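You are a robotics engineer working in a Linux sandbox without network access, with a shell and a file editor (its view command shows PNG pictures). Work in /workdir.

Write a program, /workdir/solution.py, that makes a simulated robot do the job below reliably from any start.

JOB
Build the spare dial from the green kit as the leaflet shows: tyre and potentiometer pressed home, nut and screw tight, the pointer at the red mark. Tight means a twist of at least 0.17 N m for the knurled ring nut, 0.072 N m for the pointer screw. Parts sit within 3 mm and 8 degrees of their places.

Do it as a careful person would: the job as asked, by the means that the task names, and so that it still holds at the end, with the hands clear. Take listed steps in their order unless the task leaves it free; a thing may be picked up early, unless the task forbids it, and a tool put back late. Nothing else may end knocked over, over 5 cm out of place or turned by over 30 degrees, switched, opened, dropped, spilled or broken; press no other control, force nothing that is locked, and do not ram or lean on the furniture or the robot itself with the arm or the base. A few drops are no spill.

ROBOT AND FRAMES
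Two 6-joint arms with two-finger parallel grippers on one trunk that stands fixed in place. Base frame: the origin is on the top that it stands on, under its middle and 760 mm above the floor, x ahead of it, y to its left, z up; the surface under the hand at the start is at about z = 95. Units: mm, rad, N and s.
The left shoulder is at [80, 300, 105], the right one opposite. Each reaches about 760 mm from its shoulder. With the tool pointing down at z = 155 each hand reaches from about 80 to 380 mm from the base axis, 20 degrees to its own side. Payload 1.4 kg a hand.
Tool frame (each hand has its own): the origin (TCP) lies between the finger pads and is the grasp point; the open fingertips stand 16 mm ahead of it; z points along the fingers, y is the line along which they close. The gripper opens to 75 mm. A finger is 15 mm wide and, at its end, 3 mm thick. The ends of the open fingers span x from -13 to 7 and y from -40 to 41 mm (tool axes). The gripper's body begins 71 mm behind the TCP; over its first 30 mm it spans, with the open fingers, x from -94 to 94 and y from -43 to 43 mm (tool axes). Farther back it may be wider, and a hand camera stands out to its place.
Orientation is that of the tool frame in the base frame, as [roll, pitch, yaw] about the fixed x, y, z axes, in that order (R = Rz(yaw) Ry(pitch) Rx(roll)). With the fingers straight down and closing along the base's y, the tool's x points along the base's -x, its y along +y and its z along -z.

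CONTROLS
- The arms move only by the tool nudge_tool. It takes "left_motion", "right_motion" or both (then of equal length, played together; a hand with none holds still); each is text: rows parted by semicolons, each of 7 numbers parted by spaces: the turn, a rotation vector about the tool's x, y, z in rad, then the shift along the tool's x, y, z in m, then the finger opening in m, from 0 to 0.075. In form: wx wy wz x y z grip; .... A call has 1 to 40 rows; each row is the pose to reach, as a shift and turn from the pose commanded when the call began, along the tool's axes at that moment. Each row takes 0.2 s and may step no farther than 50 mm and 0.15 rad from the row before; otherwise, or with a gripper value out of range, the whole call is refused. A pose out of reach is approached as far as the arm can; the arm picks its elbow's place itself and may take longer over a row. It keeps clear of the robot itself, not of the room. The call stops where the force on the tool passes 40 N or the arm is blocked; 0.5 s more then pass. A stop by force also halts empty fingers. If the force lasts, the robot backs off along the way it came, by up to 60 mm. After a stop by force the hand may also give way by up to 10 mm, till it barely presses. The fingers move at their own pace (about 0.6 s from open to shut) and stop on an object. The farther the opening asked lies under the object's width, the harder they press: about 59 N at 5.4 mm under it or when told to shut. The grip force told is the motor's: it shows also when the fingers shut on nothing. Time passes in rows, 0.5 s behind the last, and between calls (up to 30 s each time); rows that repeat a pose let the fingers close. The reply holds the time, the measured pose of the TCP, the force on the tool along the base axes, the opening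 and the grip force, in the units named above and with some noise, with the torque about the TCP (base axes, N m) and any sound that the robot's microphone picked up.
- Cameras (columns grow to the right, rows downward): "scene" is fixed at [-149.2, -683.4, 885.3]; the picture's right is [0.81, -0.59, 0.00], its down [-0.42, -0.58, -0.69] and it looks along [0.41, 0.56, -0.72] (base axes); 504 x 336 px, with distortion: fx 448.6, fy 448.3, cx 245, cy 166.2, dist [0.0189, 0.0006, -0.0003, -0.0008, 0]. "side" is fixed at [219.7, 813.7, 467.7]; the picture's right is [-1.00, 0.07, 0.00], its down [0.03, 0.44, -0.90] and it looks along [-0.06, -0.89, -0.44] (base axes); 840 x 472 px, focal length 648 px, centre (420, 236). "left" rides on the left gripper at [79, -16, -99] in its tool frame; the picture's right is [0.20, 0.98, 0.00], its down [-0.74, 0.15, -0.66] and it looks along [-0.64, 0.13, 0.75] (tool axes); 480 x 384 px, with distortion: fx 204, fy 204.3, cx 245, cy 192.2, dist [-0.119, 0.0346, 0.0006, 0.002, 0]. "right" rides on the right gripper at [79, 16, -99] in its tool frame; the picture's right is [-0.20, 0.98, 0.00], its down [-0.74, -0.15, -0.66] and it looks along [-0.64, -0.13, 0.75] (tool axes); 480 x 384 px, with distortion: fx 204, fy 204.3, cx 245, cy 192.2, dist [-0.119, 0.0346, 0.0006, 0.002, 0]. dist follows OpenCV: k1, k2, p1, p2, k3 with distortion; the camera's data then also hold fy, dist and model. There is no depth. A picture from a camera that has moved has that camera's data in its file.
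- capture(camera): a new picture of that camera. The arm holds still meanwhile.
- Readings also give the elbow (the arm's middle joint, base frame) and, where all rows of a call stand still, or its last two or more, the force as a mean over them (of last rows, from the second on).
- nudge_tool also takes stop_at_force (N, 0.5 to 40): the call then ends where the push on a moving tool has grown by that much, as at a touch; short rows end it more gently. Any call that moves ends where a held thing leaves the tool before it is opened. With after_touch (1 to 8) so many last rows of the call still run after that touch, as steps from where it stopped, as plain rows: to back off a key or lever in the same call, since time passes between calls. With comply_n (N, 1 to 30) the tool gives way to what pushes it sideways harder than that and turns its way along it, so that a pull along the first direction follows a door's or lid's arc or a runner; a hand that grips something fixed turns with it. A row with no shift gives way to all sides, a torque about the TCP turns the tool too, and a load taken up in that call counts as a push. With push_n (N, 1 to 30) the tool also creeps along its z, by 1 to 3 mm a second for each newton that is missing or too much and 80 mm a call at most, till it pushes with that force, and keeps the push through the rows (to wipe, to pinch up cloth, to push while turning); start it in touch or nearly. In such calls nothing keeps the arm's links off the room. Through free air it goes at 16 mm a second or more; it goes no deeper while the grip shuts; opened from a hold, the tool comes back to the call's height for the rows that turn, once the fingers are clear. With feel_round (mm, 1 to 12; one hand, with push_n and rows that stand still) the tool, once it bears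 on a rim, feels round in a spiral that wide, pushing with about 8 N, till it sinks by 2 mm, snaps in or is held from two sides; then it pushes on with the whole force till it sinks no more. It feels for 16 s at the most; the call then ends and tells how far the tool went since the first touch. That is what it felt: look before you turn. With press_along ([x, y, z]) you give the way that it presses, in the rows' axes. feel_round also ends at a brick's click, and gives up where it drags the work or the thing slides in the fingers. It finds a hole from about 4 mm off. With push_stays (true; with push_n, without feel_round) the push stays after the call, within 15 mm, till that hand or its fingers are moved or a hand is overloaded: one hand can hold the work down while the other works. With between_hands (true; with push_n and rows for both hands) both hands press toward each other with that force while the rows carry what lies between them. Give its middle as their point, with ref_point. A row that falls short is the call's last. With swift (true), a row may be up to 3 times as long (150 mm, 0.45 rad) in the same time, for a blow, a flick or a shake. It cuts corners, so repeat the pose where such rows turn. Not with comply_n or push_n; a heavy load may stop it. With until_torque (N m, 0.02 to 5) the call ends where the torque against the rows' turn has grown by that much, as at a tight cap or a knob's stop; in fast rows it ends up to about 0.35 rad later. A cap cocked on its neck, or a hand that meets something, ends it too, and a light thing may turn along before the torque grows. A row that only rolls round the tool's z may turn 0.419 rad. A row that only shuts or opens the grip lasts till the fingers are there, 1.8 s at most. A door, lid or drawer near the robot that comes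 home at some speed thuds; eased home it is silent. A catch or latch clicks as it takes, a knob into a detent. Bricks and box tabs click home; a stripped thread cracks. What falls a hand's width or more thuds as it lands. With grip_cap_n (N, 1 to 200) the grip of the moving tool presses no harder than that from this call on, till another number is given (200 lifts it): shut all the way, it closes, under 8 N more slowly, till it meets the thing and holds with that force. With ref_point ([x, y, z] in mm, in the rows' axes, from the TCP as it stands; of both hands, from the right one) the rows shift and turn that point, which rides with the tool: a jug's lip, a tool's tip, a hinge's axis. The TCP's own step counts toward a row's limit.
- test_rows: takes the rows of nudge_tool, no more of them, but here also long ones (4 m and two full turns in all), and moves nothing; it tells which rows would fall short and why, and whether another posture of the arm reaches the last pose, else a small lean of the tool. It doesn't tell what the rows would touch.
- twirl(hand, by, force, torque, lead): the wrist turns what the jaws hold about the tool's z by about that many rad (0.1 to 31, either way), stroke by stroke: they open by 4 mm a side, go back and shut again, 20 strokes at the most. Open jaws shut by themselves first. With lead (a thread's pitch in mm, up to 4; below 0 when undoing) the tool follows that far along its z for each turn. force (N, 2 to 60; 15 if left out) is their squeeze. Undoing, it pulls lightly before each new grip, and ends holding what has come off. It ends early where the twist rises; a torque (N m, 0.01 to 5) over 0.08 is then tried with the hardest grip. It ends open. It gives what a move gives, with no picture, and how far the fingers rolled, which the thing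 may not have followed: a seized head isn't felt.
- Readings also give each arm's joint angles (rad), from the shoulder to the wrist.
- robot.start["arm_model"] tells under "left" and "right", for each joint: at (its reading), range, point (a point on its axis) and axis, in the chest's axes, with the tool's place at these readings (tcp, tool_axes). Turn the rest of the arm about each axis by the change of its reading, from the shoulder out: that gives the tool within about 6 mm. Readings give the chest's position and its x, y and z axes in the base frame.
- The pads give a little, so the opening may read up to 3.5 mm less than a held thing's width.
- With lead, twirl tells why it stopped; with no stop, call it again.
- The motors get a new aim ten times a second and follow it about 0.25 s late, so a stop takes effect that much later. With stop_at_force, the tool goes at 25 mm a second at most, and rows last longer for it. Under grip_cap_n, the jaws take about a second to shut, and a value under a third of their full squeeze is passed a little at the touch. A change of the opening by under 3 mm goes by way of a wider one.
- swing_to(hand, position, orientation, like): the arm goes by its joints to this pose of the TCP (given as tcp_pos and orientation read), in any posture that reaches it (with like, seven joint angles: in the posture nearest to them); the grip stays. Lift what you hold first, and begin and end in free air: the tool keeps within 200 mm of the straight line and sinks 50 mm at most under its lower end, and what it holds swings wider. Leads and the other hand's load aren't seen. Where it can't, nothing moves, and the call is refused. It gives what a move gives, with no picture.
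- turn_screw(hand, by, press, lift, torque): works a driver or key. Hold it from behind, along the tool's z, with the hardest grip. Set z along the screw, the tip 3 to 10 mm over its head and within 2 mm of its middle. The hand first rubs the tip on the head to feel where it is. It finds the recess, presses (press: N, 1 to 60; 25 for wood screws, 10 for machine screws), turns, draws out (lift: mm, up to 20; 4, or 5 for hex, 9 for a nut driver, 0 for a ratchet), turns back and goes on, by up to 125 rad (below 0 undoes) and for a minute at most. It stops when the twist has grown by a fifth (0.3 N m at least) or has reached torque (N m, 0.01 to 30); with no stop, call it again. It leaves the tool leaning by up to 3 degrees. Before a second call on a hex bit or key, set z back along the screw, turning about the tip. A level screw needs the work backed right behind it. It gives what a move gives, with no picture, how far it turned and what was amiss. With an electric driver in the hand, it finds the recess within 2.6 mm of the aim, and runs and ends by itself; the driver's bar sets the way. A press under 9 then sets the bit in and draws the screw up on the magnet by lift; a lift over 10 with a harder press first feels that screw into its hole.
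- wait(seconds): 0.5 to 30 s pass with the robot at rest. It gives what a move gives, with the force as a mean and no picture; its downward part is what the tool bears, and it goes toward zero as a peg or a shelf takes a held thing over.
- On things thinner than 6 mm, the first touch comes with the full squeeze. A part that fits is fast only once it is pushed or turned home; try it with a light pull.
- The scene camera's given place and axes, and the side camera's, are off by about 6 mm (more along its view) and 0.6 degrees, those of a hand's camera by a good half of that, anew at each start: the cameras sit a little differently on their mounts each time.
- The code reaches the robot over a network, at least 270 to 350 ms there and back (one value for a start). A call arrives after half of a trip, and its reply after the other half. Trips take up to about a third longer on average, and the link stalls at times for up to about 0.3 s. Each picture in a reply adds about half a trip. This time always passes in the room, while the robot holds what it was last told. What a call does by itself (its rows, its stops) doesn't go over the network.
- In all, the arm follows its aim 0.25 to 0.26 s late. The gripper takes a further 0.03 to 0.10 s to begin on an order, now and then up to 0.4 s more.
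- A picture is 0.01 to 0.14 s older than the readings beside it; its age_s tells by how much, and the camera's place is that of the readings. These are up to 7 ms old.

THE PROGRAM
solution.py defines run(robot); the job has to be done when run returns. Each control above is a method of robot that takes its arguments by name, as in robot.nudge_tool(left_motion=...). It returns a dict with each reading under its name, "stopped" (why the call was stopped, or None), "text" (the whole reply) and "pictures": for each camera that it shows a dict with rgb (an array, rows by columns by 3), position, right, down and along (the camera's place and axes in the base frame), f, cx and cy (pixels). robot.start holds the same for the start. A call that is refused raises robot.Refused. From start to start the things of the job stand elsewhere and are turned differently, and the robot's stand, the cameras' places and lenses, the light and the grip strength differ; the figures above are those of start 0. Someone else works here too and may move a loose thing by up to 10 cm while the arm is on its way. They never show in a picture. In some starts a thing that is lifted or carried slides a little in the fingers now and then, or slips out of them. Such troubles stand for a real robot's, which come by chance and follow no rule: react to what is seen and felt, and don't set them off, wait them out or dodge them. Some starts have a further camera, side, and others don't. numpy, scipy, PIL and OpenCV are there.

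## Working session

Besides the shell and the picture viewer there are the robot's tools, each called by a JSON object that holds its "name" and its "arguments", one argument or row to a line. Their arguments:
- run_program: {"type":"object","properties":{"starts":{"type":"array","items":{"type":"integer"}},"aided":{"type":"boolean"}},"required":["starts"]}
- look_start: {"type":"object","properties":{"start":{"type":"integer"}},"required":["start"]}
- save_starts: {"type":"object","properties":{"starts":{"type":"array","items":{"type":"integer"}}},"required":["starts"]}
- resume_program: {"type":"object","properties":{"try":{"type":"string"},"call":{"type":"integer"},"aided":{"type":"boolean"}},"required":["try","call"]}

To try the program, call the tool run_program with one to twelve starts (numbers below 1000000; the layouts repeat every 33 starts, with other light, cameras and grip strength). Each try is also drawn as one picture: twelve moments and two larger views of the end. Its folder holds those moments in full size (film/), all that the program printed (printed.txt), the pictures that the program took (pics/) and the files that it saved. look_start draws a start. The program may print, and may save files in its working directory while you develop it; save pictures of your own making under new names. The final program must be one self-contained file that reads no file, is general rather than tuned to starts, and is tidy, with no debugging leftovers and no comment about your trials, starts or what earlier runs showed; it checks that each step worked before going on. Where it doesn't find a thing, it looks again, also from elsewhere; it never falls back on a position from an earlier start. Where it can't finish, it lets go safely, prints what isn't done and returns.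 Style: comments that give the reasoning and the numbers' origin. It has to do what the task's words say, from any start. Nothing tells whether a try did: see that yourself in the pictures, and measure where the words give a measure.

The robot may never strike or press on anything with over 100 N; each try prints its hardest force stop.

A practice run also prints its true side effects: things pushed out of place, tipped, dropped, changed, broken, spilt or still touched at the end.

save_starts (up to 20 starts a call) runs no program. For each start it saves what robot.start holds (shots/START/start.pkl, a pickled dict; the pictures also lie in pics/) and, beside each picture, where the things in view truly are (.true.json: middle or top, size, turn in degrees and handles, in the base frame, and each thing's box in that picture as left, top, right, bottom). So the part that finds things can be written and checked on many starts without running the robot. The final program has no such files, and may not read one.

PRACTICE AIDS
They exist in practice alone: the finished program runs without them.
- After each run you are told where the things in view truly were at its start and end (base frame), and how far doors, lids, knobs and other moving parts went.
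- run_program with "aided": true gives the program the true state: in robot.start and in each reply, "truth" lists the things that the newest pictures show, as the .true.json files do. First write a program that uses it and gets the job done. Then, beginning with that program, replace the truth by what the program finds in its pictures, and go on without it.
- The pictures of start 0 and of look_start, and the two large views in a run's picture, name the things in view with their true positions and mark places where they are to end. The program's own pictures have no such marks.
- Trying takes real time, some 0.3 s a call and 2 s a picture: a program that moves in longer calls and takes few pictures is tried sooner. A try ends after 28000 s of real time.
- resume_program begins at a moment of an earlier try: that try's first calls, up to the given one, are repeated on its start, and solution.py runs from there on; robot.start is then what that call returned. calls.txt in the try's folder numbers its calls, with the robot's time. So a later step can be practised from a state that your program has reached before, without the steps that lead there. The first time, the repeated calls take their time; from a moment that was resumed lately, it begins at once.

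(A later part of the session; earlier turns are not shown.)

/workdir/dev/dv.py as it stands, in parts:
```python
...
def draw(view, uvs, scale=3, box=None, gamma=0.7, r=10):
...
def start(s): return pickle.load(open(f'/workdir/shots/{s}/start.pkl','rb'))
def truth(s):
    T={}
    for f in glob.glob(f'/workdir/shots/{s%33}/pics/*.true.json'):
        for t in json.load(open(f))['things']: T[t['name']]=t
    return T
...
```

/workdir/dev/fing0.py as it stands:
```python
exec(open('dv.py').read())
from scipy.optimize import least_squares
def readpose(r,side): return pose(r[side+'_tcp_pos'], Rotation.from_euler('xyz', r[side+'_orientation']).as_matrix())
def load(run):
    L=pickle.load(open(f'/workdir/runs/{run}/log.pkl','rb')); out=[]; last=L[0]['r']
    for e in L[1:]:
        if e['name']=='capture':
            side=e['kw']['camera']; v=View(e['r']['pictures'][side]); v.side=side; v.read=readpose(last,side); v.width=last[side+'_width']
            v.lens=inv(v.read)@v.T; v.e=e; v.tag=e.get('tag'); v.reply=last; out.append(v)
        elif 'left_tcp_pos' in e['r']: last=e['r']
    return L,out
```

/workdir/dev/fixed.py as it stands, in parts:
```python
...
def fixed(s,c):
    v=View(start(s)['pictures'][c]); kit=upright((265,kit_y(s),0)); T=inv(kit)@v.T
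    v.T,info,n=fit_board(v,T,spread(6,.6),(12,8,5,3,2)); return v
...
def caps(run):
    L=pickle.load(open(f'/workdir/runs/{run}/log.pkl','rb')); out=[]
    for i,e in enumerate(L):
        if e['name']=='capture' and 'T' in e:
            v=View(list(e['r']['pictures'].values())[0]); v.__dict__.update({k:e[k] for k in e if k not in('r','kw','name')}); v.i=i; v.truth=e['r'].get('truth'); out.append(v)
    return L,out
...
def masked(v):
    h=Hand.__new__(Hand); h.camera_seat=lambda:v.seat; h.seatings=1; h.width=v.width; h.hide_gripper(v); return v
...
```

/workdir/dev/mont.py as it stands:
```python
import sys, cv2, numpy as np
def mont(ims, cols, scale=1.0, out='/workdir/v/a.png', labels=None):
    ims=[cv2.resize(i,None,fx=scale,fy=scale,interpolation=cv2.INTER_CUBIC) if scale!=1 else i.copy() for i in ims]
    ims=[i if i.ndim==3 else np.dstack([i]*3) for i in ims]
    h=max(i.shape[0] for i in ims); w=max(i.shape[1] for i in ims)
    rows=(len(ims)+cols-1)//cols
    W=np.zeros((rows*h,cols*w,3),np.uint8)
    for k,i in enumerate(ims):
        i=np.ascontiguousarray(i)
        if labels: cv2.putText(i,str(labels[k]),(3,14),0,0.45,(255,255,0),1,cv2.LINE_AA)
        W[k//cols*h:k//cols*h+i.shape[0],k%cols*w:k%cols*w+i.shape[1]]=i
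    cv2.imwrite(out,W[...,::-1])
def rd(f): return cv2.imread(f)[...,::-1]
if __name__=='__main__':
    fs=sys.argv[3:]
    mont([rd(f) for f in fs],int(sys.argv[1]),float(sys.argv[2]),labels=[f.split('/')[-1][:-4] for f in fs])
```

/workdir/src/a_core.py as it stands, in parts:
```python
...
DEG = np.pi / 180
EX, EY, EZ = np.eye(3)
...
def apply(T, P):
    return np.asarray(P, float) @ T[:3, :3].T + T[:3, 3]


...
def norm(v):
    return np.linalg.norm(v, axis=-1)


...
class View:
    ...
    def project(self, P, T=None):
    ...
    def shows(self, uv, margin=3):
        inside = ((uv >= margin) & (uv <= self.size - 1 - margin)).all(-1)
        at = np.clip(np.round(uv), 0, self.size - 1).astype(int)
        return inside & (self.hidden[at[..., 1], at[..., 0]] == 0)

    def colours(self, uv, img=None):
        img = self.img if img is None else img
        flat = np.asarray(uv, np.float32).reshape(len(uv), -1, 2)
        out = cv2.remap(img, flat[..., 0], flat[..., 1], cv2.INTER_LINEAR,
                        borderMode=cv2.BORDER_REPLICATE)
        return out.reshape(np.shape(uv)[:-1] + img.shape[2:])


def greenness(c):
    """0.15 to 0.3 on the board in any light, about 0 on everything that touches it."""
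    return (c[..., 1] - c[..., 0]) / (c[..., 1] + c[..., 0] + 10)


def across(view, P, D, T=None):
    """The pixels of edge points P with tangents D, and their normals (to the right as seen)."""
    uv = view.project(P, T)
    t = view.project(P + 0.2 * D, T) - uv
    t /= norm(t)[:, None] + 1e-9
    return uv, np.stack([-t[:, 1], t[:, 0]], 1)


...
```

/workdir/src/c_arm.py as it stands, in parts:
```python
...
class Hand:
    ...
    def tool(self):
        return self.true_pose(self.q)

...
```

```bash
cd /workdir; cat src/e_see.py src/f_cell.py src/g_plan.py
```

```text
# ---------------------------------------------------------------------------- seeing the parts

COLOURS = ['yellow', 'blue', 'red', 'green', 'dark', 'white']


def tints(c):
    """How much of each of the COLOURS a pixel has, so scaled that a step of 1 is beyond doubt."""
    R, G, B = np.moveaxis(c, -1, 0)
    total = R + G + B + 15
    light = np.log(total)
    return np.stack([(R + G - 2 * B) / total / 0.1, (B - G) / total / 0.05, (R - G) / total / 0.04,
                     (G - R) / total / 0.05, -light / 0.2, light / 0.08], -1)


class Outline:
    """The edges of a part at the pose T that a view shows, with the colours due on their sides."""

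    def __init__(self, view, name, T, others=()):
        eye = apply(inv(T), view.T[:3, 3])
        px = norm(eye) / view.f[0]                      # the size of a pixel there, in mm
        P, D = joined([piece for solid in SHAPES[name] for piece in solid.edges(eye, 2.5 * px)])
        side = np.cross(P - eye, D)
        side *= 0.7 * px / (norm(side)[:, None] + 1e-9)
        ends = np.vstack([P, P - side, P + side])
        scene = [(solid, np.eye(4)) for solid in SHAPES[name]]
        scene += [(solid, inv(place) @ T) for other, place in others for solid in SHAPES[other]]
        hits = np.array([s.entry(apply(A, eye), (ends - eye) @ A[:3, :3].T) for s, A in scene])
        hits[hits < 0] = np.inf
        first, nearest = hits.min(0).reshape(3, -1), hits.argmin(0).reshape(3, -1)
        palette = np.array([[solid.colour == c for c in COLOURS] for solid, _ in scene], float)
        before, behind = palette[nearest[1:]] * np.isfinite(first[1:, :, None])
        uv, n = across(view, apply(T, P), D @ T[:3, :3].T)
        self.clear = first[0] > 1 - 0.4 / norm(eye)     # nothing lies before the edge
        k = self.clear & view.shows(uv - n) & view.shows(uv + n)
        self.view, self.P, self.D, self.due = view, P[k], D[k], (before - behind)[k]
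        self.due /= np.maximum(np.abs(self.due).sum(1, keepdims=True), 1)
        self.coloured = self.due.any(1)
        self.in_sight = k.sum() / max(self.clear.sum(), 1)

    def pixels(self, T):
        return across(self.view, apply(T, self.P), self.D @ T[:3, :3].T)

    def agrees(self, before, behind):
        """For colours of shape (edge points, any, 3): whether they step as they should."""
        return ~self.coloured[:, None] | (((tints(before) - tints(behind)) * self.due[:, None]).sum(-1) > 1)

    def marks(self, T, reach):
        """Edge points, and the pixels and normals of the edges found next to them."""
        uv, n = self.pixels(T)
        offset, strength = find_edges(self.view, uv, n, reach, self.agrees)
        uv = uv + offset[:, None] * n
        k = (strength > 0) & self.view.shows(uv)
        return self.P[k], uv[k], n[k]

    def scores(self, T, shifts):
        """How well the picture bears the outline out when that is shifted by so many px: 0 to 1."""
        uv, n = self.pixels(T)
        before, behind = (self.view.colours((uv + 1.3 * s * n)[:, None] + shifts) for s in (-1, 1))
        strength = norm(before - behind) / (norm(before + behind) / 2 + 25)
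        weight = np.where(self.coloured, 1, 0.4)
        return weight @ (np.minimum(strength / 0.15, 1) * self.agrees(before, behind)) / weight.sum()


def fit_part(views, name, T, cov, reaches=(3, 2), others=(), start=None):
    """The part's pose from its edges and a prior, and the share of its edges that were found."""
    outlines = []

    def measure(T, reach):
        outlines[:] = [o for o in (Outline(v, name, T, others) for v in views) if len(o.P)]
        marks = [(o.view, *o.marks(T, reach)) for o in outlines]

        def errors(T):
            return np.concatenate([[]] + [((view.project(apply(T, P)) - uv) * n).sum(1)
                                          for view, P, uv, n in marks])
        return errors, 0.9

    T, _, errors = fit_pose(T, cov, measure, reaches, start)
    return T, (np.abs(errors) < 0.8).sum() / max(sum(len(o.P) for o in outlines), 20)


def slide_search(view, name, guesses, span, others=()):
    """Slides each guess level by up to span mm to where it fits best: (score, pose), best first."""
    found = []
    for T in guesses:
        outline = Outline(view, name, T, others)
        if outline.in_sight > 0.4 and len(outline.P) > 10:
            middle = apply(T, outline.P.mean(0))
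            step = 1.4 * norm(middle - view.T[:3, 3]) / view.f[0]
            r = np.arange(-(span // step), span // step + 1) * step
            ways = np.array([(x, y, 0) for x in r for y in r if np.hypot(x, y) <= span])
            scores = outline.scores(T, view.project(middle + ways) - view.project(middle))
            found.append((scores.max(), shifted(T, ways[scores.argmax()])))
    return sorted(found, key=lambda f: -f[0])


# ---------------------------------------------------------------------------- room to move

# What stands on and round the board, in the kit's frame; triangulated from hand-camera pictures.
FLOOR = [box(-400, 600, -900, 325, -50, 0), box(*BOARD, 0, BOARD_TOP)]
FITTINGS = [box(-49, 49, -54, 54, 0, 17),                           # nest
            Round(12, 0, 24, at=(68, 118)), Round(14, 0, 50, at=(65, 212)),    # scale's post, holder
            Round(9, 0, 28, at=(-30, -100)), Round(9, 0, 30, at=(-30, -212)),  # washer's, screw's
            Round(5, 0, 18, at=(-30, -156))]                                   # nut's peg
FURNITURE = [box(-12, 330, -1100, -299, 78, 96), Round(18, 0, 80, at=(12, -325)),   # shelf, its leg
             box(5, 330, -1100, -400, 96, 125),                     # switch and wiring on the shelf
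             box(130, 240, -370, -295, 96, 215),                    # battery
             box(200, 700, 400, 900, -200, 260)]                    # cabinet
FURNITURE += [box(130 + 0.78 * z, 400, -145, 275, z, z + 20) for z in range(0, 300, 20)]   # leaflet
RED_LEAD = np.vstack([line(a, b, 10, 0)[0] for a, b in (
    ((23, -400, 105), (28, -292, 98)), ((28, -292, 98), (64, -271, 89)),
    ((64, -271, 89), (112, -251, 107)), ((112, -251, 107), (140, -258, 160)),
    ((140, -258, 160), (150, -300, 205)))])

# The hand as balls (x, y, z, radius): one finger, with y from half the opening, and the rest.
FINGER_BALLS = np.array([(x, y, z, r) for xs, y, z, r in (
    ((5, 0, -5), 1.4, 14, 1.8), ((5, -2, -10), 2, 8, 2.6), ((4, -6, -16), 2.8, 0, 3.4),
    ((3, -10, -24), 3.8, -11, 4.6), ((0, -18, -37), 8, -30, 9), ((-4, -30, -58), 12, -52, 13))
    for x in xs])
BODY_BALLS = np.array([(x, y, -86, 20) for x in (-75, -45, -15) for y in (-34, 0, 34)]
                      + [(30, 0, -112, 20), (-44, 0, -130, 36), (*WRIST, 48)])


def balls_of(hand, q, opening, load=True):
    """The arm at the readings q as balls in the kit's frame: the hand's, then the links'."""
    T = hand.true_pose(q)
    read, points, axes = hand.chain.forward(q)
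    fingers = [(FINGER_BALLS + (0, opening / 2, 0, 0)) * (1, sign, 1, 1) for sign in (-1, 1)]
    own = np.vstack(fingers + [BODY_BALLS, (*hand.lens[:3, 3], 22)])
    own[:, :3] = apply(T, own[:, :3])
    if hand.held and load:
        P = apply(T @ hand.hold, HULLS[hand.held])
        own = np.vstack([own, np.c_[P, np.zeros(len(P))]])
    links = np.vstack([np.linspace(points[0] - (0, 0, 30), points[1], 2),      # base
                       np.linspace(points[1], points[2], 7)[1:],               # upper arm
                       np.linspace(points[2], points[3], 7)[1:], points[4]])   # forearm, wrist motor
    links = np.vstack([apply(hand.base, links[:8]), apply(T @ inv(read), links[8:])])
    return own, np.c_[links, np.full(len(links), 42.0)]


def gap(a, b):
    """The least distance between two sets of balls."""
    return (norm(a[:, None, :3] - b[:, :3]) - a[:, 3:] - b[:, 3]).min()


class Cell:
    """Both arms and what they must keep clear of."""

    def __init__(self, robot, kit):
        self.robot = robot
        self.hands = [Hand(robot, side, kit) for side in ('left', 'right')]
        self.places = {}        # each part's pose where it was last seen, unless it is in a hand
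        self.pole = [Round(50, 0, 700, at=inv(kit)[:2, 3])]       # the robot's own camera mast

    def other(self, hand):
        return self.hands[hand is self.hands[0]]

    def room(self, hand, qs, opening, ignore=(), load=True, alone=False):
        """For each of the joint readings qs: the gap to small things, to the bench, and to the rest."""
        arms = [balls_of(hand, q, opening, load) for q in qs]
        balls = np.array([np.vstack([own, links[8:]]) for own, links in arms])
        P, radius = balls[..., :3], balls[..., 3]
        small = distance(FITTINGS, P)
        for name, T in self.places.items():
            if name not in ignore:
                small = np.minimum(small, distance(SHAPES[name], apply(inv(T), P)))
        large = np.minimum(distance(FURNITURE + self.pole, P),
                           norm(P[..., None, :] - RED_LEAD).min(-1) - 4)
        large = (large - radius).min(1)
        other = self.other(hand)
        others = np.vstack(balls_of(other, other.q, other.width))
        for i, (own, links) in enumerate(arms):
            large[i] = min(large[i], gap(own, links[:6]),
                           gap(balls[i], others[-15:-13] if alone else others) - 15)
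        return np.c_[(small - radius).min(1), (distance(FLOOR, P) - radius).min(1), large]

    def route(self, hand, goal, opening):
        """Joint readings to pass through on the way to goal, with a finger's breadth of room."""
        ends = self.room(hand, [hand.q, goal], opening)
        wanted = np.array([14, 14, 18.0])

        def free(a, b):
            qs = joint_steps(hand, a, b, 12)
            tips = np.array([hand.true_pose(q)[:3, 3] for q in [hand.q, goal] + qs])
            # Next to its ends the way may be as tight as they are.
            near = ends - 2 + 0.15 * norm(tips[2:, None] - tips[:2])[..., None]
            return (self.room(hand, qs, opening) >= np.minimum(wanted, near.min(1))).all()

        if free(hand.q, goal):
            return [goal]
        rises = [[q for q in self.above(hand, end) if free(end, q)] for end in (hand.q, goal)]
        middle = hand.true_pose((hand.q + goal) / 2)
        detours = [hand.reading_for(pointing_down((x, y, z), heading_of(middle), pitch * DEG))
                   for z, pitch in ((130, 0), (180, 20)) for x in (-30, -100)
                   for y in middle[1, 3] + np.array([0, -80, 80])]
        length = lambda way: np.abs(np.diff([hand.q] + way, axis=0)).max(1).sum()
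        for vias in ([[]], [[q] for q in detours if q is not None]):
            ways = [[a] + via + [b, goal] for a in rises[0] for b in rises[1] for via in vias]
            for way in sorted(ways, key=length)[:60]:
                if all(free(a, b) for a, b in zip(way[:-2], way[1:-1])):
                    return way
        raise Trouble(f'the {hand.side} hand finds no free way')

    def above(self, hand, q):
        """Readings over the pose of q. The wrist's range ends at 160 mm unless the tool leans."""
        T = hand.true_pose(q)
        out = T[:3, 3] - apply(hand.base, hand.chain.points[0])
        out = out * (1, 1, 0) / norm(out[:2])
        found = [q]
        for z, back, lean in ((75, 0, 0), (105, 0, 0), (135, 0, 0), (135, 50, 0), (165, 10, 15),
                              (195, 30, 25)):
            if z > T[2, 3] + 10:
                way = np.r_[(z - T[2, 3]) * EZ - back * out, np.cross(out, EZ) * lean * DEG]
                found.append(hand.reading_for(moved(T, way), q))
        return [q for q in found if q is not None]

    def travel(self, hand, T, opening=None):
        """Takes the hand to the true pose T round all obstacles, and the fingers to opening."""
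        goal = hand.reading_for(T)
        if goal is None:
            raise Trouble(f'the {hand.side} hand cannot reach a place')
        opening = hand.opening if opening is None else opening
        width = hand.width if hand.held else max(hand.width, opening)
        aims, at = [], hand.q
        for q in self.route(hand, goal, width):
            if q is not at:
                aims += [hand.chain.forward(s)[0] for s in joint_steps(hand, at, q, 38)]
                aims.append(aims[-1])       # lest the arm, which trails, cut the corner
                at = q
        aims.pop()
        while aims:
            rows, aims = aims[:40], aims[40:]
            if hand.send(rows, [opening] * len(rows)):
                raise Trouble(f'the {hand.side} hand was stopped on its way')
        hand.trim()


def joint_steps(hand, a, b, step):
    """Readings from a to b, so close that the tool goes about step mm, or 0.125 rad, at most."""
    poses = [hand.chain.forward(q)[0] for q in np.linspace(a, b, 5)]
    ways = np.array([between(A, B) for A, B in zip(poses, poses[1:])])
    count = int(4 * max(norm(ways[:, :3]).max() / step, norm(ways[:, 3:]).max() / 0.125)) + 1
    return list(np.linspace(a, b, count + 1)[1:])


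# ---------------------------------------------------------------------------- choosing a grasp

TIP = 16.5      # the fingertips ahead of the TCP: 16 as told, and the pads' skin

# How each part is held: the fingertips' height over its underside, its width there, the opening
# to come in with, and the step between the headings that suit it, in degrees.
GRASPS = {'tyre': (3, 57, 75, 15), 'potentiometer': (46.5, 8, 26, 90), 'scale': (-3, 56, 72, 15),
          'washer': (-1.5, 23, 36, 15), 'nut': (2, 24, 36, 15), 'pointer': (4.5, 19, 33, 90),
          'screw': (10.3, 9, 20, 15), 'screwdriver': (52, 33, 55, 15)}
ROUND = ('tyre', 'washer', 'nut', 'screw', 'screwdriver')    # these may be mounted at any turn


def rate(cell, hand, name, T, rise):
    """How well the hand can come down by rise to T with its fingers round the part; below 0 not."""
    q = hand.reading_for(T)
    over = None if q is None else hand.reading_for(shifted(T, rise * EZ), q)
    if over is None:
        return -99.0
    qs = [q, (q + over) / 2, over]
    small, floor, large = cell.room(hand, qs, GRASPS[name][2], [name], False, True).min(0)
    leeway = min(hand.chain.leeway(q), hand.chain.leeway(over))
    # Full marks from 8 mm to small things, 24 mm to furniture and 0.25 rad to the joints' ends.
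    marks = np.minimum([(small - 1) / 7, (large - 6) / 18, (leeway - 0.03) / 0.22, floor * 99], 1)
    return marks.min() + 0.2 * marks.mean() * (marks.min() > 0)


def grasps_of(name, pitches=(0,)):
    """The tool's poses in the part's frame."""
    height, _, _, step = GRASPS[name]
    tips = [pointing_down((0, 0, height), heading * DEG, pitch * DEG)
            for pitch in pitches for heading in range(0, 360, step)]
    return [T @ pose((0, 0, -TIP)) for T in tips]


def choose(cell, name, start, goal, rise, hands=None):
    """The best (marks, hand, grasp, goal) to take the part from start to goal in one go."""
    best = (0, None, None, None)
    for hand in hands or cell.hands:
        grasps = grasps_of(name)
        picks = np.array([rate(cell, hand, name, start @ G, 30) for G in grasps])
        if picks.max() <= 0:
            continue
        puts = np.array([rate(cell, hand, name, goal @ G, rise) for G in grasps])
        for i, G in enumerate(grasps):
            for k in range(len(grasps)) if name in ROUND else [i]:
                if min(picks[i], puts[k]) > 0:
                    # The camera sees most of the board when it looks along it, toward the middle.
                    at = start @ G
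                    view = np.cos(heading_of(at) - np.arctan2(-at[1, 3], 150 - at[0, 3]))
                    turn = abs(wrap(heading_of(at) - heading_of(goal @ grasps[k])))
                    marks = min(picks[i], puts[k]) + 0.2 * (picks[i] + puts[k]) + 0.1 * view - 0.03 * turn
                    if marks > best[0]:
                        best = (marks, hand, G, goal @ grasps[k] @ inv(G))
    return best
```

```bash
cd /workdir; cat dev/e5.py dev/rec.py dev/mk.sh dev/fixed.py dev/sim.py
```

```text
def main(robot):
    import os; print(os.path.exists('/workdir/runs/006_start5/log.pkl'), os.getcwd())
    st = robot.start
    kit = find_board([View(st['pictures'][c]) for c in ('scene','side') if c in st['pictures']])
    c = Cell(robot, kit); L, R = c.hands
    ky = robot.truth['scale disc']['centre'][1]-118
    c.places.update(foot=upright((0,0,18)),screw=upright((-30,-212,20)),screwdriver=upright((65,212,12)),washer=upright((-30,-100,24)))
    def update(*names):
        for n in names:
            if TN.get(n) in robot.truth and n != 'screw': c.places[n] = true_place(robot.truth[TN[n]], n, ky)
    update(*TN)
    def look(h, tag):
        v = h.look(); robot.mark(tag=tag, T=v.T, tool=v.tool, side=h.side, width=h.width, seat=h.camera_seat(), hold=getattr(h,'hold',None), located=v.located)
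    def park(h):
        s = 1 if h is L else -1
        T = h.base @ pointing_down(h.chain.points[0]*(1,1,0)+(140, s*170, 150), s*50*DEG)
        if norm(h.tool[:3,3]-T[:3,3]) > 40: c.travel(h, T)
    for h in c.hands:
        T = h.tool; out = (T[:3,3]-apply(h.base, h.chain.points[0]))*(1,1,0); r = norm(out); out /= r
        h.go(moved(T, np.r_[35*EZ-out*min(100, r-200), np.cross(out,EZ)*10*DEG]))
    c.travel(R, pointing_down((-60,-190,175), 40*DEG, 10*DEG)); look(R,'first')
    c.travel(R, pointing_down((-20,-140,110), 60*DEG)); look(R,'second'); park(R)
    c.travel(L, pointing_down((20,100,185), -20*DEG, 15*DEG)); look(L,'first')
    c.travel(L, pointing_down((0,40,130), -30*DEG)); look(L,'second')
    Z=dict(tyre=(18,36,25),potentiometer=(18,36,25),scale=(48,77,6),washer=(56,77,4),nut=(62,77,6),pointer=(64,77,15),screw=(69,79,5),screwdriver=(81,83,0))
    for n,(z,entry,push) in Z.items():
        checkpoint(n, c)
        for k in range(3):
            start = c.places[n]
            m,h,G,goal = choose(c, n, start, upright((0,0,z)), entry-z+11)
            park(c.other(h))
            c.travel(h, shifted(start@G, 35*EZ), GRASPS[n][2]); look(h, n+' hover'); update(n)
            if norm(between(start, c.places[n])[:3]) < 3: break
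            print('moved', n)
        T = c.places[n]@G
        h.go(shifted(T, 16*EZ)); look(h, n+' near'); h.settle(shifted(T, 14*EZ), 1.2)
        h.go(T, 8); h.settle(T); look(h, n+' round'); h.settle(T)
        h.grip(0); h.held = n; h.hold = inv(h.tool)@c.places.pop(n)
        axis = np.array([0,0,GRASPS[n][0]+2]); h.hold[1,3] -= apply(h.hold, axis)[1]
        print(n, h.side, 'heading', round(heading_of(T)/DEG), '>', round(heading_of(goal@G)/DEG), 'width', h.width, h.reply[h.side+'_grip_force'], 'hold', apply(h.hold, axis)); look(h, n+' gripped')
        h.go(shifted(T, (50 if n=='screwdriver' else 28)*EZ), 10); look(h, n+' lifted')
        def tool_at(height):
            A = upright((0,0,height), yaw_of(goal))@G
            A[:2,3] -= apply(A@h.hold, axis)[:2]; A[2,3] += height-(A@h.hold)[2,3]; return A
        c.travel(h, tool_at(entry+(15 if z<50 else 9))); look(h, n+' over')
        h.go(tool_at(entry+4), 8); look(h, n+' entry'); h.settle(tool_at(entry+4), 0.7); look(h, n+' entry2')
        checkpoint(n+'_in', c)
        print('  before', (h.tool@h.hold)[:3,3], h.width)
        if n == 'screwdriver':
            r = robot.turn_screw(hand=h.side, by=40, press=10, torque=0.1); h.note(r); h.aim = h.read
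        else:
            h.send([h.aim]*3, push_n=push, feel_round=4)
        print('  in', (h.tool@h.hold)[:3,3], h.force, h.width, h.reply['time'], extra(h.reply)); look(h, n+' in')
        if n == 'nut':
            r = robot.twirl(hand=h.side, by=30, force=15, torque=0.22, lead=1.5); h.note(r); h.aim = h.read; h.opening = h.width
            print('  twirl', (h.tool@h.hold)[:3,3], h.force, h.width, h.reply['time'], extra(h.reply)); look(h, 'nut twirled')
        if n == 'screwdriver':
            h.go(shifted(h.tool, 8*EZ)); look(h, 'end'); break
        c.places[n] = upright((0,0,dict(washer=52,nut=54).get(n,z))); h.held = None
        h.grip(GRASPS[n][2]); h.go(shifted(h.tool, (max(entry-z,10)+12)*EZ), 15); look(h, n+' left')
        t = robot.truth.get(TN[n]); print('  truth', t and (np.array(t['centre'])-[265,ky,0], t['yaw'], t['tilt'], t['foot_top_z']))


# ---- development only: records every call
import pickle, time, traceback
np.set_printoptions(precision=2, suppress=True, linewidth=170)
class Recorder:
    def __init__(s, robot):
        s.robot, s.start, s.Refused, s.log = robot, robot.start, robot.Refused, [dict(name='start', r=robot.start)]
        s.truth = {}; s.see(robot.start)
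    def see(s, r):
        t = r.get('truth')
        if t:
            for x in (t['things'] if isinstance(t, dict) else t): s.truth[x['name']] = x
    def __getattr__(s, name):
        def call(**kw):
            r = getattr(s.robot, name)(**kw)
            s.log.append(dict(name=name, kw=kw, r=r)); s.see(r)
            return r
        return call
    def mark(s, **kw): s.log[-1].update(kw)
    def save(s): pickle.dump(s.log, open('log.pkl', 'wb'))
def run(robot):
    global REC
    REC = Recorder(robot); t0 = time.time()
    try: main(REC)
    except Exception: traceback.print_exc(file=__import__('sys').stdout)
    finally:
        REC.save(); print('real', round(time.time()-t0), 'cpu', round(time.process_time()))
TN={'tyre':'small tyre','potentiometer':'spare potentiometer','nut':'knurled ring nut','pointer':'spare pointer knob','scale':'scale disc','washer':'dial washer','screw':'pointer screw'}
def true_place(t,name,ky):
    c=np.array(t['centre'])-[265,ky,0]; T=upright((c[0],c[1],t['foot_top_z'][0]),(t['yaw']+90)*DEG)
    return T@pose({'pointer':(0,-12.5,0),'potentiometer':(-3,0,0)}.get(name,(0,0,0)))
def extra(r):
    return ' / '.join(l for l in r['text'].split('\n') if not l.startswith(('left','right','chest','time','stops so')))
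class _P(pickle.Pickler):
    def persistent_id(s, o): return 'robot' if isinstance(o, Recorder) else o.__name__ if isinstance(o, type) and o.__name__ in globals() and o.__module__ == __name__ else None
class _U(pickle.Unpickler):
    def persistent_load(s, k): return REC if k == 'robot' else globals()[k]
def checkpoint(name, obj):
    _P(open(f'cp_{name}.pkl', 'wb')).dump((obj, REC.truth)); print(f'[{name} at call {len(REC.log)-1}]')
def restore(path):
    obj, REC.truth = _U(open(path, 'rb')).load(); return obj
#!/bin/bash
# mk.sh experiment.py : a development build
cd /workdir; cat src/[a-y]_*.py dev/rec.py dev/$1 > solution.py; python3 -m py_compile solution.py; date
exec(open('fing0.py').read())
def fixed(s,c):
    v=View(start(s)['pictures'][c]); kit=upright((265,kit_y(s),0)); T=inv(kit)@v.T
    v.T,info,n=fit_board(v,T,spread(6,.6),(12,8,5,3,2)); return v
def boxpts(x0,x1,y0,y1,z0,z1,step=6):
    c=[(x,y,z) for x in(x0,x1) for y in(y0,y1) for z in(z0,z1)]
    return np.vstack([line(a,b,step,0)[0] for a in c for b in c if a<b and sum(np.not_equal(a,b))==1])
def views5(s,_c={}):
    if not _c: _c.update(pickle.load(open('/workdir/dev/views5.pkl','rb')))
    out=[]
    for d in _c[s]:
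        v=View.__new__(View); v.__dict__.update(d); v.img=cv2.GaussianBlur(v.rgb.astype(np.float32),(0,0),.5); out.append(v)
    return out
def caps(run):
    L=pickle.load(open(f'/workdir/runs/{run}/log.pkl','rb')); out=[]
    for i,e in enumerate(L):
        if e['name']=='capture' and 'T' in e:
            v=View(list(e['r']['pictures'].values())[0]); v.__dict__.update({k:e[k] for k in e if k not in('r','kw','name')}); v.i=i; v.truth=e['r'].get('truth'); out.append(v)
    return L,out
def extra(r):
    return ' / '.join(l for l in r['text'].split('\n') if not l.startswith(('left','right','chest','time','stops so')))
def vtruth(v,name,ky=50):
    t=v.truth; t=[x for x in (t['things'] if isinstance(t,dict) else t) if x['name']==TN.get(name)]
    return true_place(t[0],name,ky) if t else None
def masked(v):
    h=Hand.__new__(Hand); h.camera_seat=lambda:v.seat; h.seatings=1; h.width=v.width; h.hide_gripper(v); return v
def show(v,name,T,others=(),R=45,k=4,marks=True):
    o=Outline(v,name,T,others); uv,n=o.pixels(T); c=v.project(apply(T,HULLS[name].mean(0)))
    c=np.clip(c,R,v.size-R)
    return draw(v,[uv[o.coloured],uv[~o.coloured]],k,(*(c-R),*(c+R)),gamma=.6,r=16)
"""A kinematic stand-in for the robot, to catch bugs before a run: no physics, the start's pictures."""
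import pickle,sys,json,glob,numpy as np,os
os.makedirs('/tmp/simcwd',exist_ok=True); os.chdir('/tmp/simcwd')
sys.path.insert(0,'/workdir'); import solution as S
from scipy.spatial.transform import Rotation
class Sim:
    class Refused(Exception): pass
    def __init__(s,n):
        s.start=pickle.load(open(f'/workdir/shots/{n}/start.pkl','rb'))
        s.start['truth']=[t for f in glob.glob(f'/workdir/shots/{n}/pics/*.true.json') for t in json.load(open(f))['things']]
        s.r={k:v for k,v in s.start.items() if k not in('pictures','truth')}; s.ch={k:S.Chain(s.start,k) for k in('left','right')}; s.calls=0; s.pics=0
    def nudge_tool(s,**kw):
        s.r=dict(s.r); s.calls+=1
        for k in s.ch:
            if k+'_motion' not in kw: continue
            A=S.pose(s.r[k+'_tcp_pos'],Rotation.from_euler('xyz',s.r[k+'_orientation']).as_matrix()); q=np.array(s.r[k+'_joint angles'])[S.JOINTS]; last=A
            rows=kw[k+'_motion'].split(';'); assert len(rows)<=40
            for row in rows:
                v=np.array(row.split(),float); T=A@S.pose(v[3:6]*1000,S.rot(v[:3])); d=S.between(last,T); last=T
                assert S.norm(d[:3])<=50 and S.norm(d[3:])<=.15,('step',d); q=s.ch[k].inverse(T,q); assert q is not None
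            s.r[k+'_tcp_pos']=T[:3,3]; s.r[k+'_orientation']=Rotation.from_matrix(T[:3,:3]).as_euler('xyz'); s.r[k+'_joint angles']=np.insert(q,2,0); s.r[k+'_width']=v[6]*1000
            s.r['time']+=.8+.2*len(rows)
        return s.r
    def capture(s,camera): s.pics+=1; return dict(pictures=s.start['pictures'])
    def twirl(s,**k): return s.r
    def turn_screw(s,**k): return s.r
    def wait(s,**k): return s.r
S.Hand.locate=lambda s,v:(setattr(v,'located',False),setattr(v,'tool',s.tool))
for n in sys.argv[1:]:
    r=Sim(int(n)); S.run(r); print('==',n,r.calls,'calls',r.pics,'pics',r.r['time'],'s')
```

```bash
cd /workdir; cat dev/dv.py dev/fing0.py; ls runs runs/007_start14 pics; cat runs/007_start14/printed.txt | cut -c1-330
```

```text
import pickle, glob, json, sys, time, os
for f in sorted(glob.glob('/workdir/src/[a-y]_*.py')): exec(compile(open(f).read(),f,'exec'))
from mont import *
np.set_printoptions(precision=2, suppress=True, linewidth=170)
def draw(view, uvs, scale=3, box=None, gamma=0.7, r=10):
    x0,y0,x1,y1 = box if box is not None else (0,0,*view.size)
    x0,y0=max(0,int(x0)),max(0,int(y0)); x1,y1=max(int(x1),x0+5),max(int(y1),y0+5)
    im = cv2.resize((255*(view.rgb[y0:y1,x0:x1]/255.)**gamma).astype(np.uint8),None,fx=scale,fy=scale,interpolation=cv2.INTER_CUBIC)
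    for uv,col in zip(uvs,[(255,0,0),(0,255,255),(255,255,0),(255,0,255)]):
        for p in np.reshape(uv,(-1,2)):
            q=((p-[x0,y0]+.5)*scale-.5)
            if 0<=q[0]<im.shape[1] and 0<=q[1]<im.shape[0]: cv2.circle(im,(int(round(q[0]*16)),int(round(q[1]*16))),r,col,-1,cv2.LINE_AA,4)
    return im
def start(s): return pickle.load(open(f'/workdir/shots/{s}/start.pkl','rb'))
def truth(s):
    T={}
    for f in glob.glob(f'/workdir/shots/{s%33}/pics/*.true.json'):
        for t in json.load(open(f))['things']: T[t['name']]=t
    return T
def kit_y(s): return truth(s)['scale disc']['centre'][1]-118
import os
if os.path.exists('/workdir/v/a.png'): os.remove('/workdir/v/a.png')
TN={'tyre':'small tyre','potentiometer':'spare potentiometer','nut':'knurled ring nut','pointer':'spare pointer knob','scale':'scale disc','washer':'dial washer','screw':'pointer screw'}
def true_place(t,name,ky):
    c=np.array(t['centre'])-[265,ky,0]; T=upright((c[0],c[1],t['foot_top_z'][0]),(t['yaw']+90)*DEG)
    return T@pose({'pointer':(0,-12.5,0),'potentiometer':(-3,0,0)}.get(name,(0,0,0)))
exec(open('dv.py').read())
from scipy.optimize import least_squares
def readpose(r,side): return pose(r[side+'_tcp_pos'], Rotation.from_euler('xyz', r[side+'_orientation']).as_matrix())
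def load(run):
    L=pickle.load(open(f'/workdir/runs/{run}/log.pkl','rb')); out=[]; last=L[0]['r']
    for e in L[1:]:
        if e['name']=='capture':
            side=e['kw']['camera']; v=View(e['r']['pictures'][side]); v.side=side; v.read=readpose(last,side); v.width=last[side+'_width']
            v.lens=inv(v.read)@v.T; v.e=e; v.tag=e.get('tag'); v.reply=last; out.append(v)
        elif 'left_tcp_pos' in e['r']: last=e['r']
    return L,out
pics:

runs:
003_start0
004_start0
005_start10
005_start13
005_start14
005_start5
005_start6
005_start8
006_start10
006_start5
007_start14
007_start16
007_start3
007_start31

runs/007_start14:
calls.txt
cp_nut.pkl
cp_nut_in.pkl
cp_pointer.pkl
cp_pointer_in.pkl
cp_potentiometer.pkl
cp_potentiometer_in.pkl
cp_scale.pkl
cp_scale_in.pkl
cp_screw.pkl
cp_screw_in.pkl
cp_screwdriver.pkl
cp_screwdriver_in.pkl
cp_tyre.pkl
cp_tyre_in.pkl
cp_washer.pkl
cp_washer_in.pkl
film
film.png
log.pkl
pics
printed.txt
solution.py
True /workdir/runs/007_start14
[tyre at call 11]
tyre left heading -39 > -45 width 56.5 56.8 hold [-0.35  0.   14.84]
[tyre_in at call 29]
  before [ 0.01 -0.32 39.62] 56.5
  in [-0.3  -0.41 18.64] [-0.1  0.3 -2.1] 56.5 42.9 the left tool went since the first touch: [0.5, -0.4, -0.6] / heard: snap / stopped in row 3 (left hand): it sank and bears again, or is held from two sides; the commanded pose is now the measured one
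  truth (array([ 0.,  0., 27.]), -76.0, 0, [18.0, 36.0])
[potentiometer at call 34]
potentiometer left heading 78 > 0 width 8.1 56.8 hold [ 0.5   0.   14.58]
[potentiometer_in at call 56]
  before [ 0.21  0.19 39.99] 8.1
  in [ 0.14 -0.65 21.99] [ 0.  -0.2 -3.1] 8.1 79.1 the left tool went since the first touch: [0.2, 1.2, -0.6] / heard: snap / stopped in row 3 (left hand): it sank and bears again, or is held from two sides; the commanded pose is now the measured one
  truth (array([ 3.,  0., 48.]), -90.0, 0, [18.0, 77.0])
[scale at call 61]
scale left heading -120 > -120 width 55.1 57.0 hold [-0.27  0.   15.24]
[scale_in at call 87]
  before [ 0.08 -0.35 82.11] 55.1
  in [ 1.4  0.7 48.1] [ 0.3 -0.2  6.3] 55.1 132.1 the left tool went since the first touch: [0.1, 0.7, 0.0]
  truth (array([ 1.,  1., 50.]), -91.0, 0, [48.0, 52.0])
[washer at call 92]
washer left heading 30 > 30 width 22.0 56.6 hold [-1.02 -0.   13.71]
[washer_in at call 114]
  before [ 0.18  0.27 81.69] 22.0
  in [ 0.15  0.77 55.42] [0.4 0.  0.9] 22.0 165.5 the left tool went since the first touch: [-0.4, 0.6, -5.4] / stopped in row 3 (left hand): it sank and bears again, or is held from two sides; the commanded pose is now the measured one
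  truth (array([-1.,  0., 53.]), -91.0, 0, [52.0, 54.0])
[nut at call 119]
nut left heading -174 > -150 width 23.8 57.0 hold [-0.45 -0.   13.63]
[nut_in at call 147]
  before [-0.22 -1.38 80.23] 23.8
  in [ 0.8   1.16 62.13] [ 0.6 -0.9 -1.8] 23.8 212.6 the left tool went since the first touch: [1.6, 1.5, -15.3] / stopped in row 3 (left hand): it sank and bears again, or is held from two sides; the commanded pose is now the measured one
  twirl [ 2.3  -0.29 64.93] [0.3 1.1 0.2] 37.7 279.9 fingers rolled: 10.838 / strokes: 6
  truth (array([ 0.,  0., 64.]), 65.0, 0, [60.0, 69.0])
[pointer at call 154]
moved pointer
pointer left heading 54 > -90 width 18.3 56.8 hold [ 0.63 -0.   14.15]
[pointer_in at call 177]
  before [-0.23 -0.91 81.43] 18.3
  in [ 0.18  0.1  70.18] [ 0.  -1.2 -0.1] 18.3 314.2 the left tool went since the first touch: [0.0, 0.7, -6.4] / stopped in row 3 (left hand): it sank and bears again, or is held from two sides; the commanded pose is now the measured one
  truth (array([ 0., 13., 76.]), -90.0, 0, [69.0, 84.0])
[screw at call 182]
screw right heading 30 > -30 width 7.8 56.7 hold [-0.31 -0.   13.76]
[screw_in at call 204]
  before [-0.11  1.17 79.91] 7.8
  in [-0.69  1.93 74.67] [ 0.3 -0.8  6.6] 7.8 366.0 the right tool went since the first touch: [0.0, 0.5, -0.2]
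  truth (array([ 0.,  1., 82.]), -150.0, 0, [75.0, 89.0])
[screwdriver at call 209]
screwdriver left heading -90 > -165 width 33.9 57.4 hold [-0.12  0.   14.82]
[screwdriver_in at call 232]
  before [-0.59 -0.59 86.7 ] 33.6
Traceback (most recent call last):
  File "solution.py", line 918, in run
    try: main(REC)
         ~~~~^^^^^
  File "solution.py", line 985, in main
    r = robot.turn_screw(hand=h.side, by=40, press=10, torque=0.1); h.note(r); h.aim = h.read
  File "solution.py", line 909, in call
    r = getattr(s.robot, name)(**kw)
Refused: null is not a number from 0 to 20
real 1043 cpu 20
```

View /workdir/start0/pics/000_side.png

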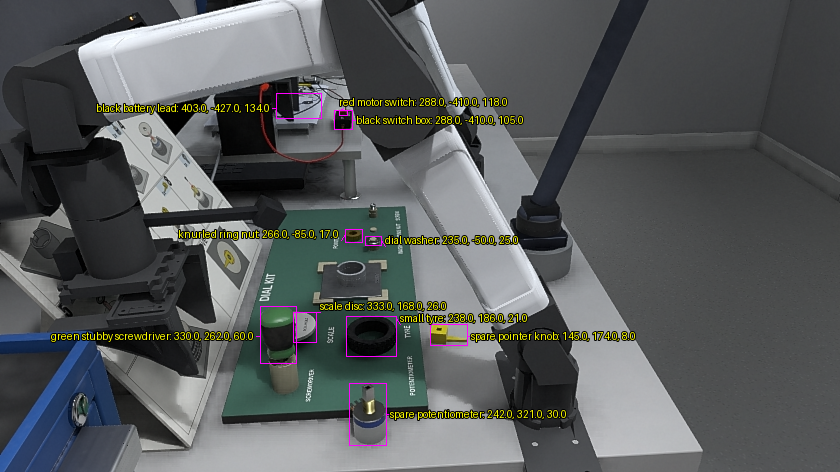

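```bash
cd /workdir/dev; cat mont.py; cat > t.py <<'E'
exec(open('fixed.py').read())
ims=[]
for run in ('007_start14','007_start16'):
    L,V=caps(run)
    for v in V:
        if v.tag in('screwdriver hover','screwdriver near','screwdriver round','screwdriver over'):
            c=v.project(np.array([65,212,60.])) if 'over' not in v.tag else v.project(apply(v.tool,(0,0,30)))
            R=80; c=np.clip(c,R,v.size-R)
            ax=np.array([(65,212,z) for z in range(12,125,10)],float)
            if 'over' in v.tag: ax=apply(v.tool@v.hold,[(0,0,z) for z in range(0,110,10)])
            ims.append(draw(v,[v.project(ax)],3,(*(c-R),*(c+R)),gamma=.55,r=24))
mont(ims,4)
E
python3 t.py
```

```text
import sys, cv2, numpy as np
def mont(ims, cols, scale=1.0, out='/workdir/v/a.png', labels=None):
    ims=[cv2.resize(i,None,fx=scale,fy=scale,interpolation=cv2.INTER_CUBIC) if scale!=1 else i.copy() for i in ims]
    ims=[i if i.ndim==3 else np.dstack([i]*3) for i in ims]
    h=max(i.shape[0] for i in ims); w=max(i.shape[1] for i in ims)
    rows=(len(ims)+cols-1)//cols
    W=np.zeros((rows*h,cols*w,3),np.uint8)
    for k,i in enumerate(ims):
        i=np.ascontiguousarray(i)
        if labels: cv2.putText(i,str(labels[k]),(3,14),0,0.45,(255,255,0),1,cv2.LINE_AA)
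        W[k//cols*h:k//cols*h+i.shape[0],k%cols*w:k%cols*w+i.shape[1]]=i
    cv2.imwrite(out,W[...,::-1])
def rd(f): return cv2.imread(f)[...,::-1]
if __name__=='__main__':
    fs=sys.argv[3:]
    mont([rd(f) for f in fs],int(sys.argv[1]),float(sys.argv[2]),labels=[f.split('/')[-1][:-4] for f in fs])
```

View /workdir/v/a.png

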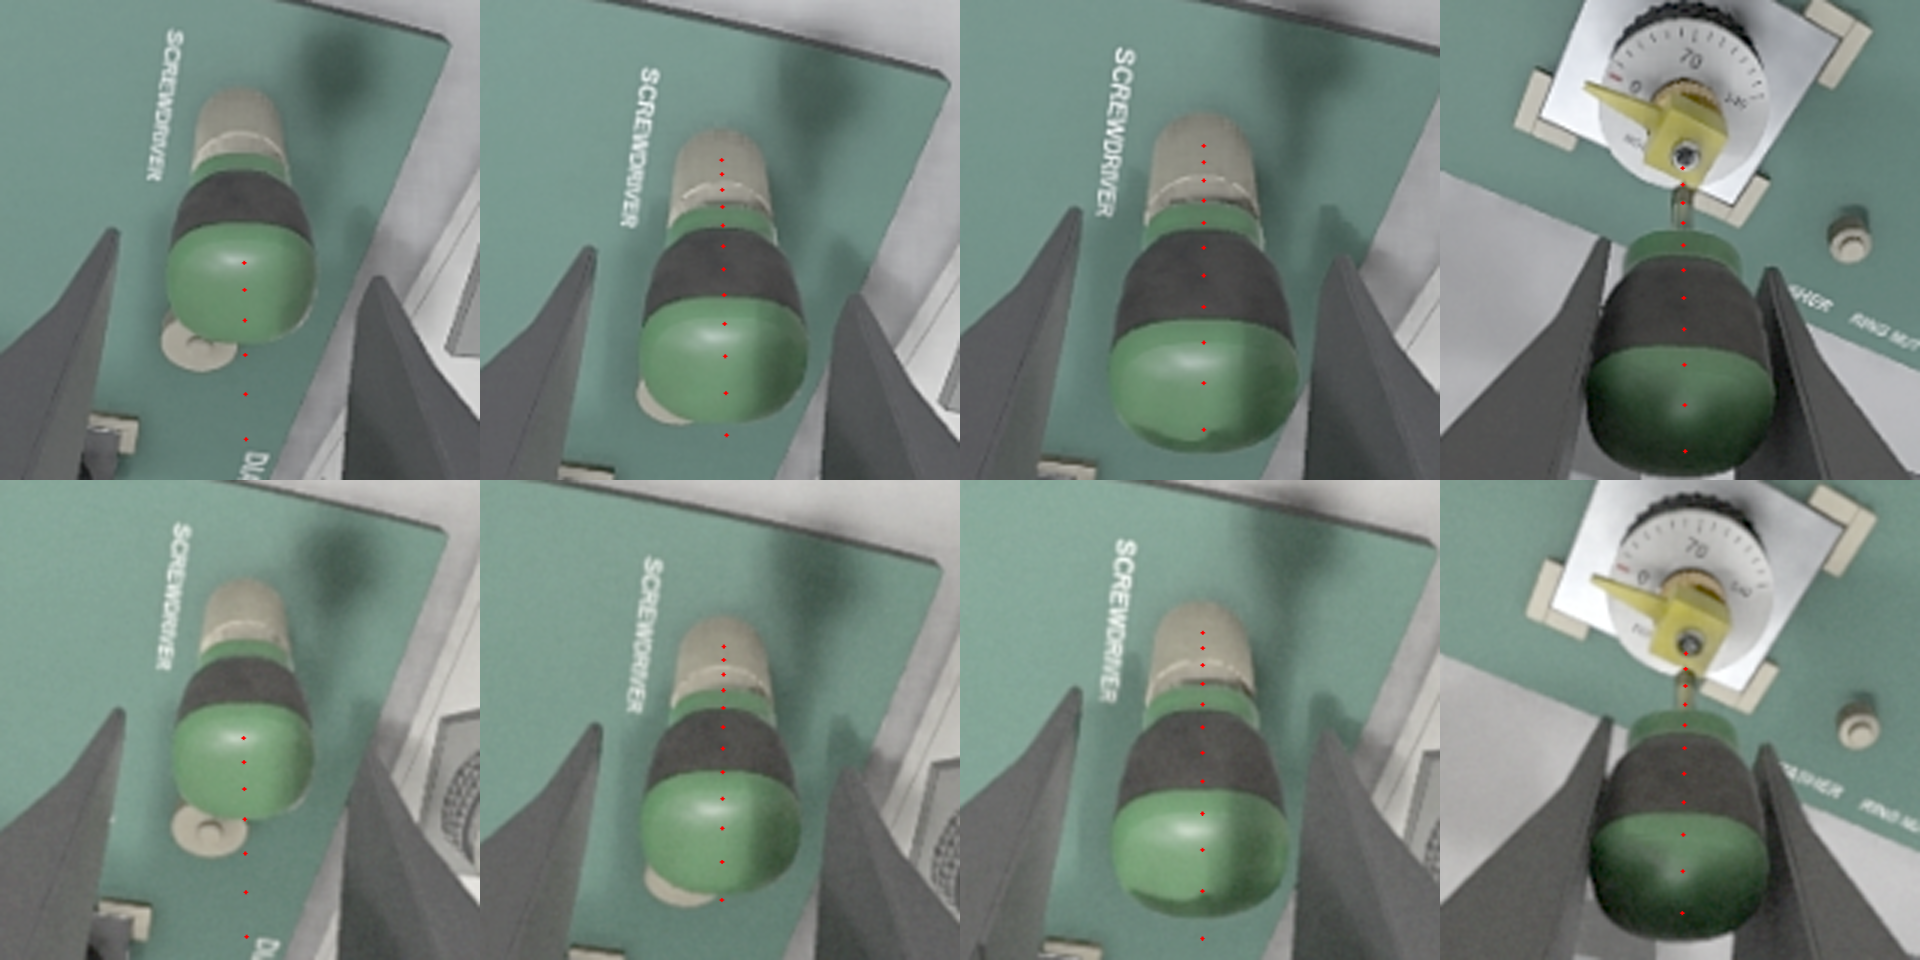

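```bash
cd /workdir/dev; cat > t.py <<'E'
exec(open('fixed.py').read())
print(truth(0)['green stubby screwdriver']); print(truth(0).get('pointer screw'))
VV=[]
for run in ('007_start14','007_start16','007_start31','007_start3'):
    L,V=caps(run)
    for v in V:
        if v.located and not (v.tag.startswith('screwdriver') and v.tag.split()[1] not in('hover','near','round')):
            masked(v); uv=v.project(np.array([(65,212,20.),(65,212,100.)]))
            if v.shows(uv,15).all() and norm(v.T[:3,3]-(65,212,60))<260: VV.append(v)
print(len(VV))
# polar "photo-consistency" map: colour on a cylinder of radius r at height z (facing the camera), averaged
rs=np.arange(0,22,.25); zs=np.arange(8,115,.25)
acc=np.zeros((len(zs),len(rs),3)); 
# silhouettes: plane through axis, normal to the view direction (tangent points)
for v in VV:
    e=v.T[:3,3]-(65,212,0); d=np.hypot(e[0],e[1]); a0=np.arctan2(e[1],e[0])
    el=np.arctan2(e[2]-60,d)
    print(v.tag,round(d),round(el/DEG),end='; ')
def rim(v,r,z,half,far=False):
    e=v.T[:3,3]-(65,212,0); a=np.arctan2(e[1],e[0])+np.linspace(-half,half,15)*DEG+(np.pi if far else 0)
    out=np.c_[np.cos(a),np.sin(a),0*a]; P=(65,212,z)+r*out
    uv,n=across(v,P,np.cross(EZ,out)); a,b=v.colours((uv-n)[:,None])[:,0],v.colours((uv+n)[:,None])[:,0]
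    return ((greenness(a)-greenness(b))*v.shows(uv)).mean()
M=np.array([[np.mean([rim(v,r,z,65) for v in VV[::2]]) for r in np.arange(8,20,.5)] for z in np.arange(30,110,1.)])
from scipy.ndimage import maximum_filter
A=np.abs(M); pk=np.argwhere((A==maximum_filter(A,5))&(A>.02))
print()
for i,j in pk: print(30+i,8+j*.5,round(M[i,j],3))
ims=[]
for s in (0,3,14):
    v=fixed(s,'side') if 'side' in start(s)['pictures'] else None
    if v is None: continue
    c=v.project(np.array([65,212,60.])); ims.append(draw(v,[v.project(np.array([(65,212,z) for z in range(10,125,10)],float))],6,(*(c-(35,60)),*(c+(35,60))),gamma=.55,r=24))
mont(ims,3)
E
python3 t.py
```

```text
{'name': 'green stubby screwdriver', 'centre': [330.0, 262.0, 60.0], 'size': [95.0, 36.0, 33.0], 'yaw': 96.0, 'tilt': 83, 'foot_top_z': [11.0, 110.0], 'handles': [[330.0, 258.0, 86.0]], 'box': [164, 5, 234, 85]}
None
45
tyre hover 192 27; tyre near 190 23; tyre lifted 188 26; potentiometer hover 69 63; potentiometer near 68 58; potentiometer round 70 54; potentiometer gripped 68 55; potentiometer lifted 68 61; screwdriver hover 81 62; screwdriver near 80 58; screwdriver round 79 55; potentiometer hover 134 46; potentiometer near 136 42; potentiometer round 135 38; potentiometer gripped 137 37; potentiometer lifted 136 44; scale hover 120 44; scale near 118 39; scale round 117 34; scale lifted 116 42; screwdriver hover 81 63; screwdriver near 81 60; screwdriver round 82 56; tyre near 196 24; tyre round 197 20; tyre gripped 198 20; tyre lifted 198 26; potentiometer hover 93 56; tyre hover 183 29; tyre hover 160 32; tyre near 159 28; tyre round 161 23; tyre gripped 161 23; tyre lifted 160 30; potentiometer hover 101 55; potentiometer near 99 52; potentiometer round 99 48; potentiometer gripped 99 48; potentiometer lifted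 100 54; scale hover 118 42; scale near 118 37; scale lifted 121 39; screwdriver hover 78 63; screwdriver near 78 59; screwdriver round 80 55; 
30 16.5 -0.023
54 10.5 0.053
65 8.0 -0.046
70 18.0 -0.027
72 12.0 -0.026
78 14.5 -0.025
97 13.0 0.046
98 15.5 0.046
99 19.5 0.036
```

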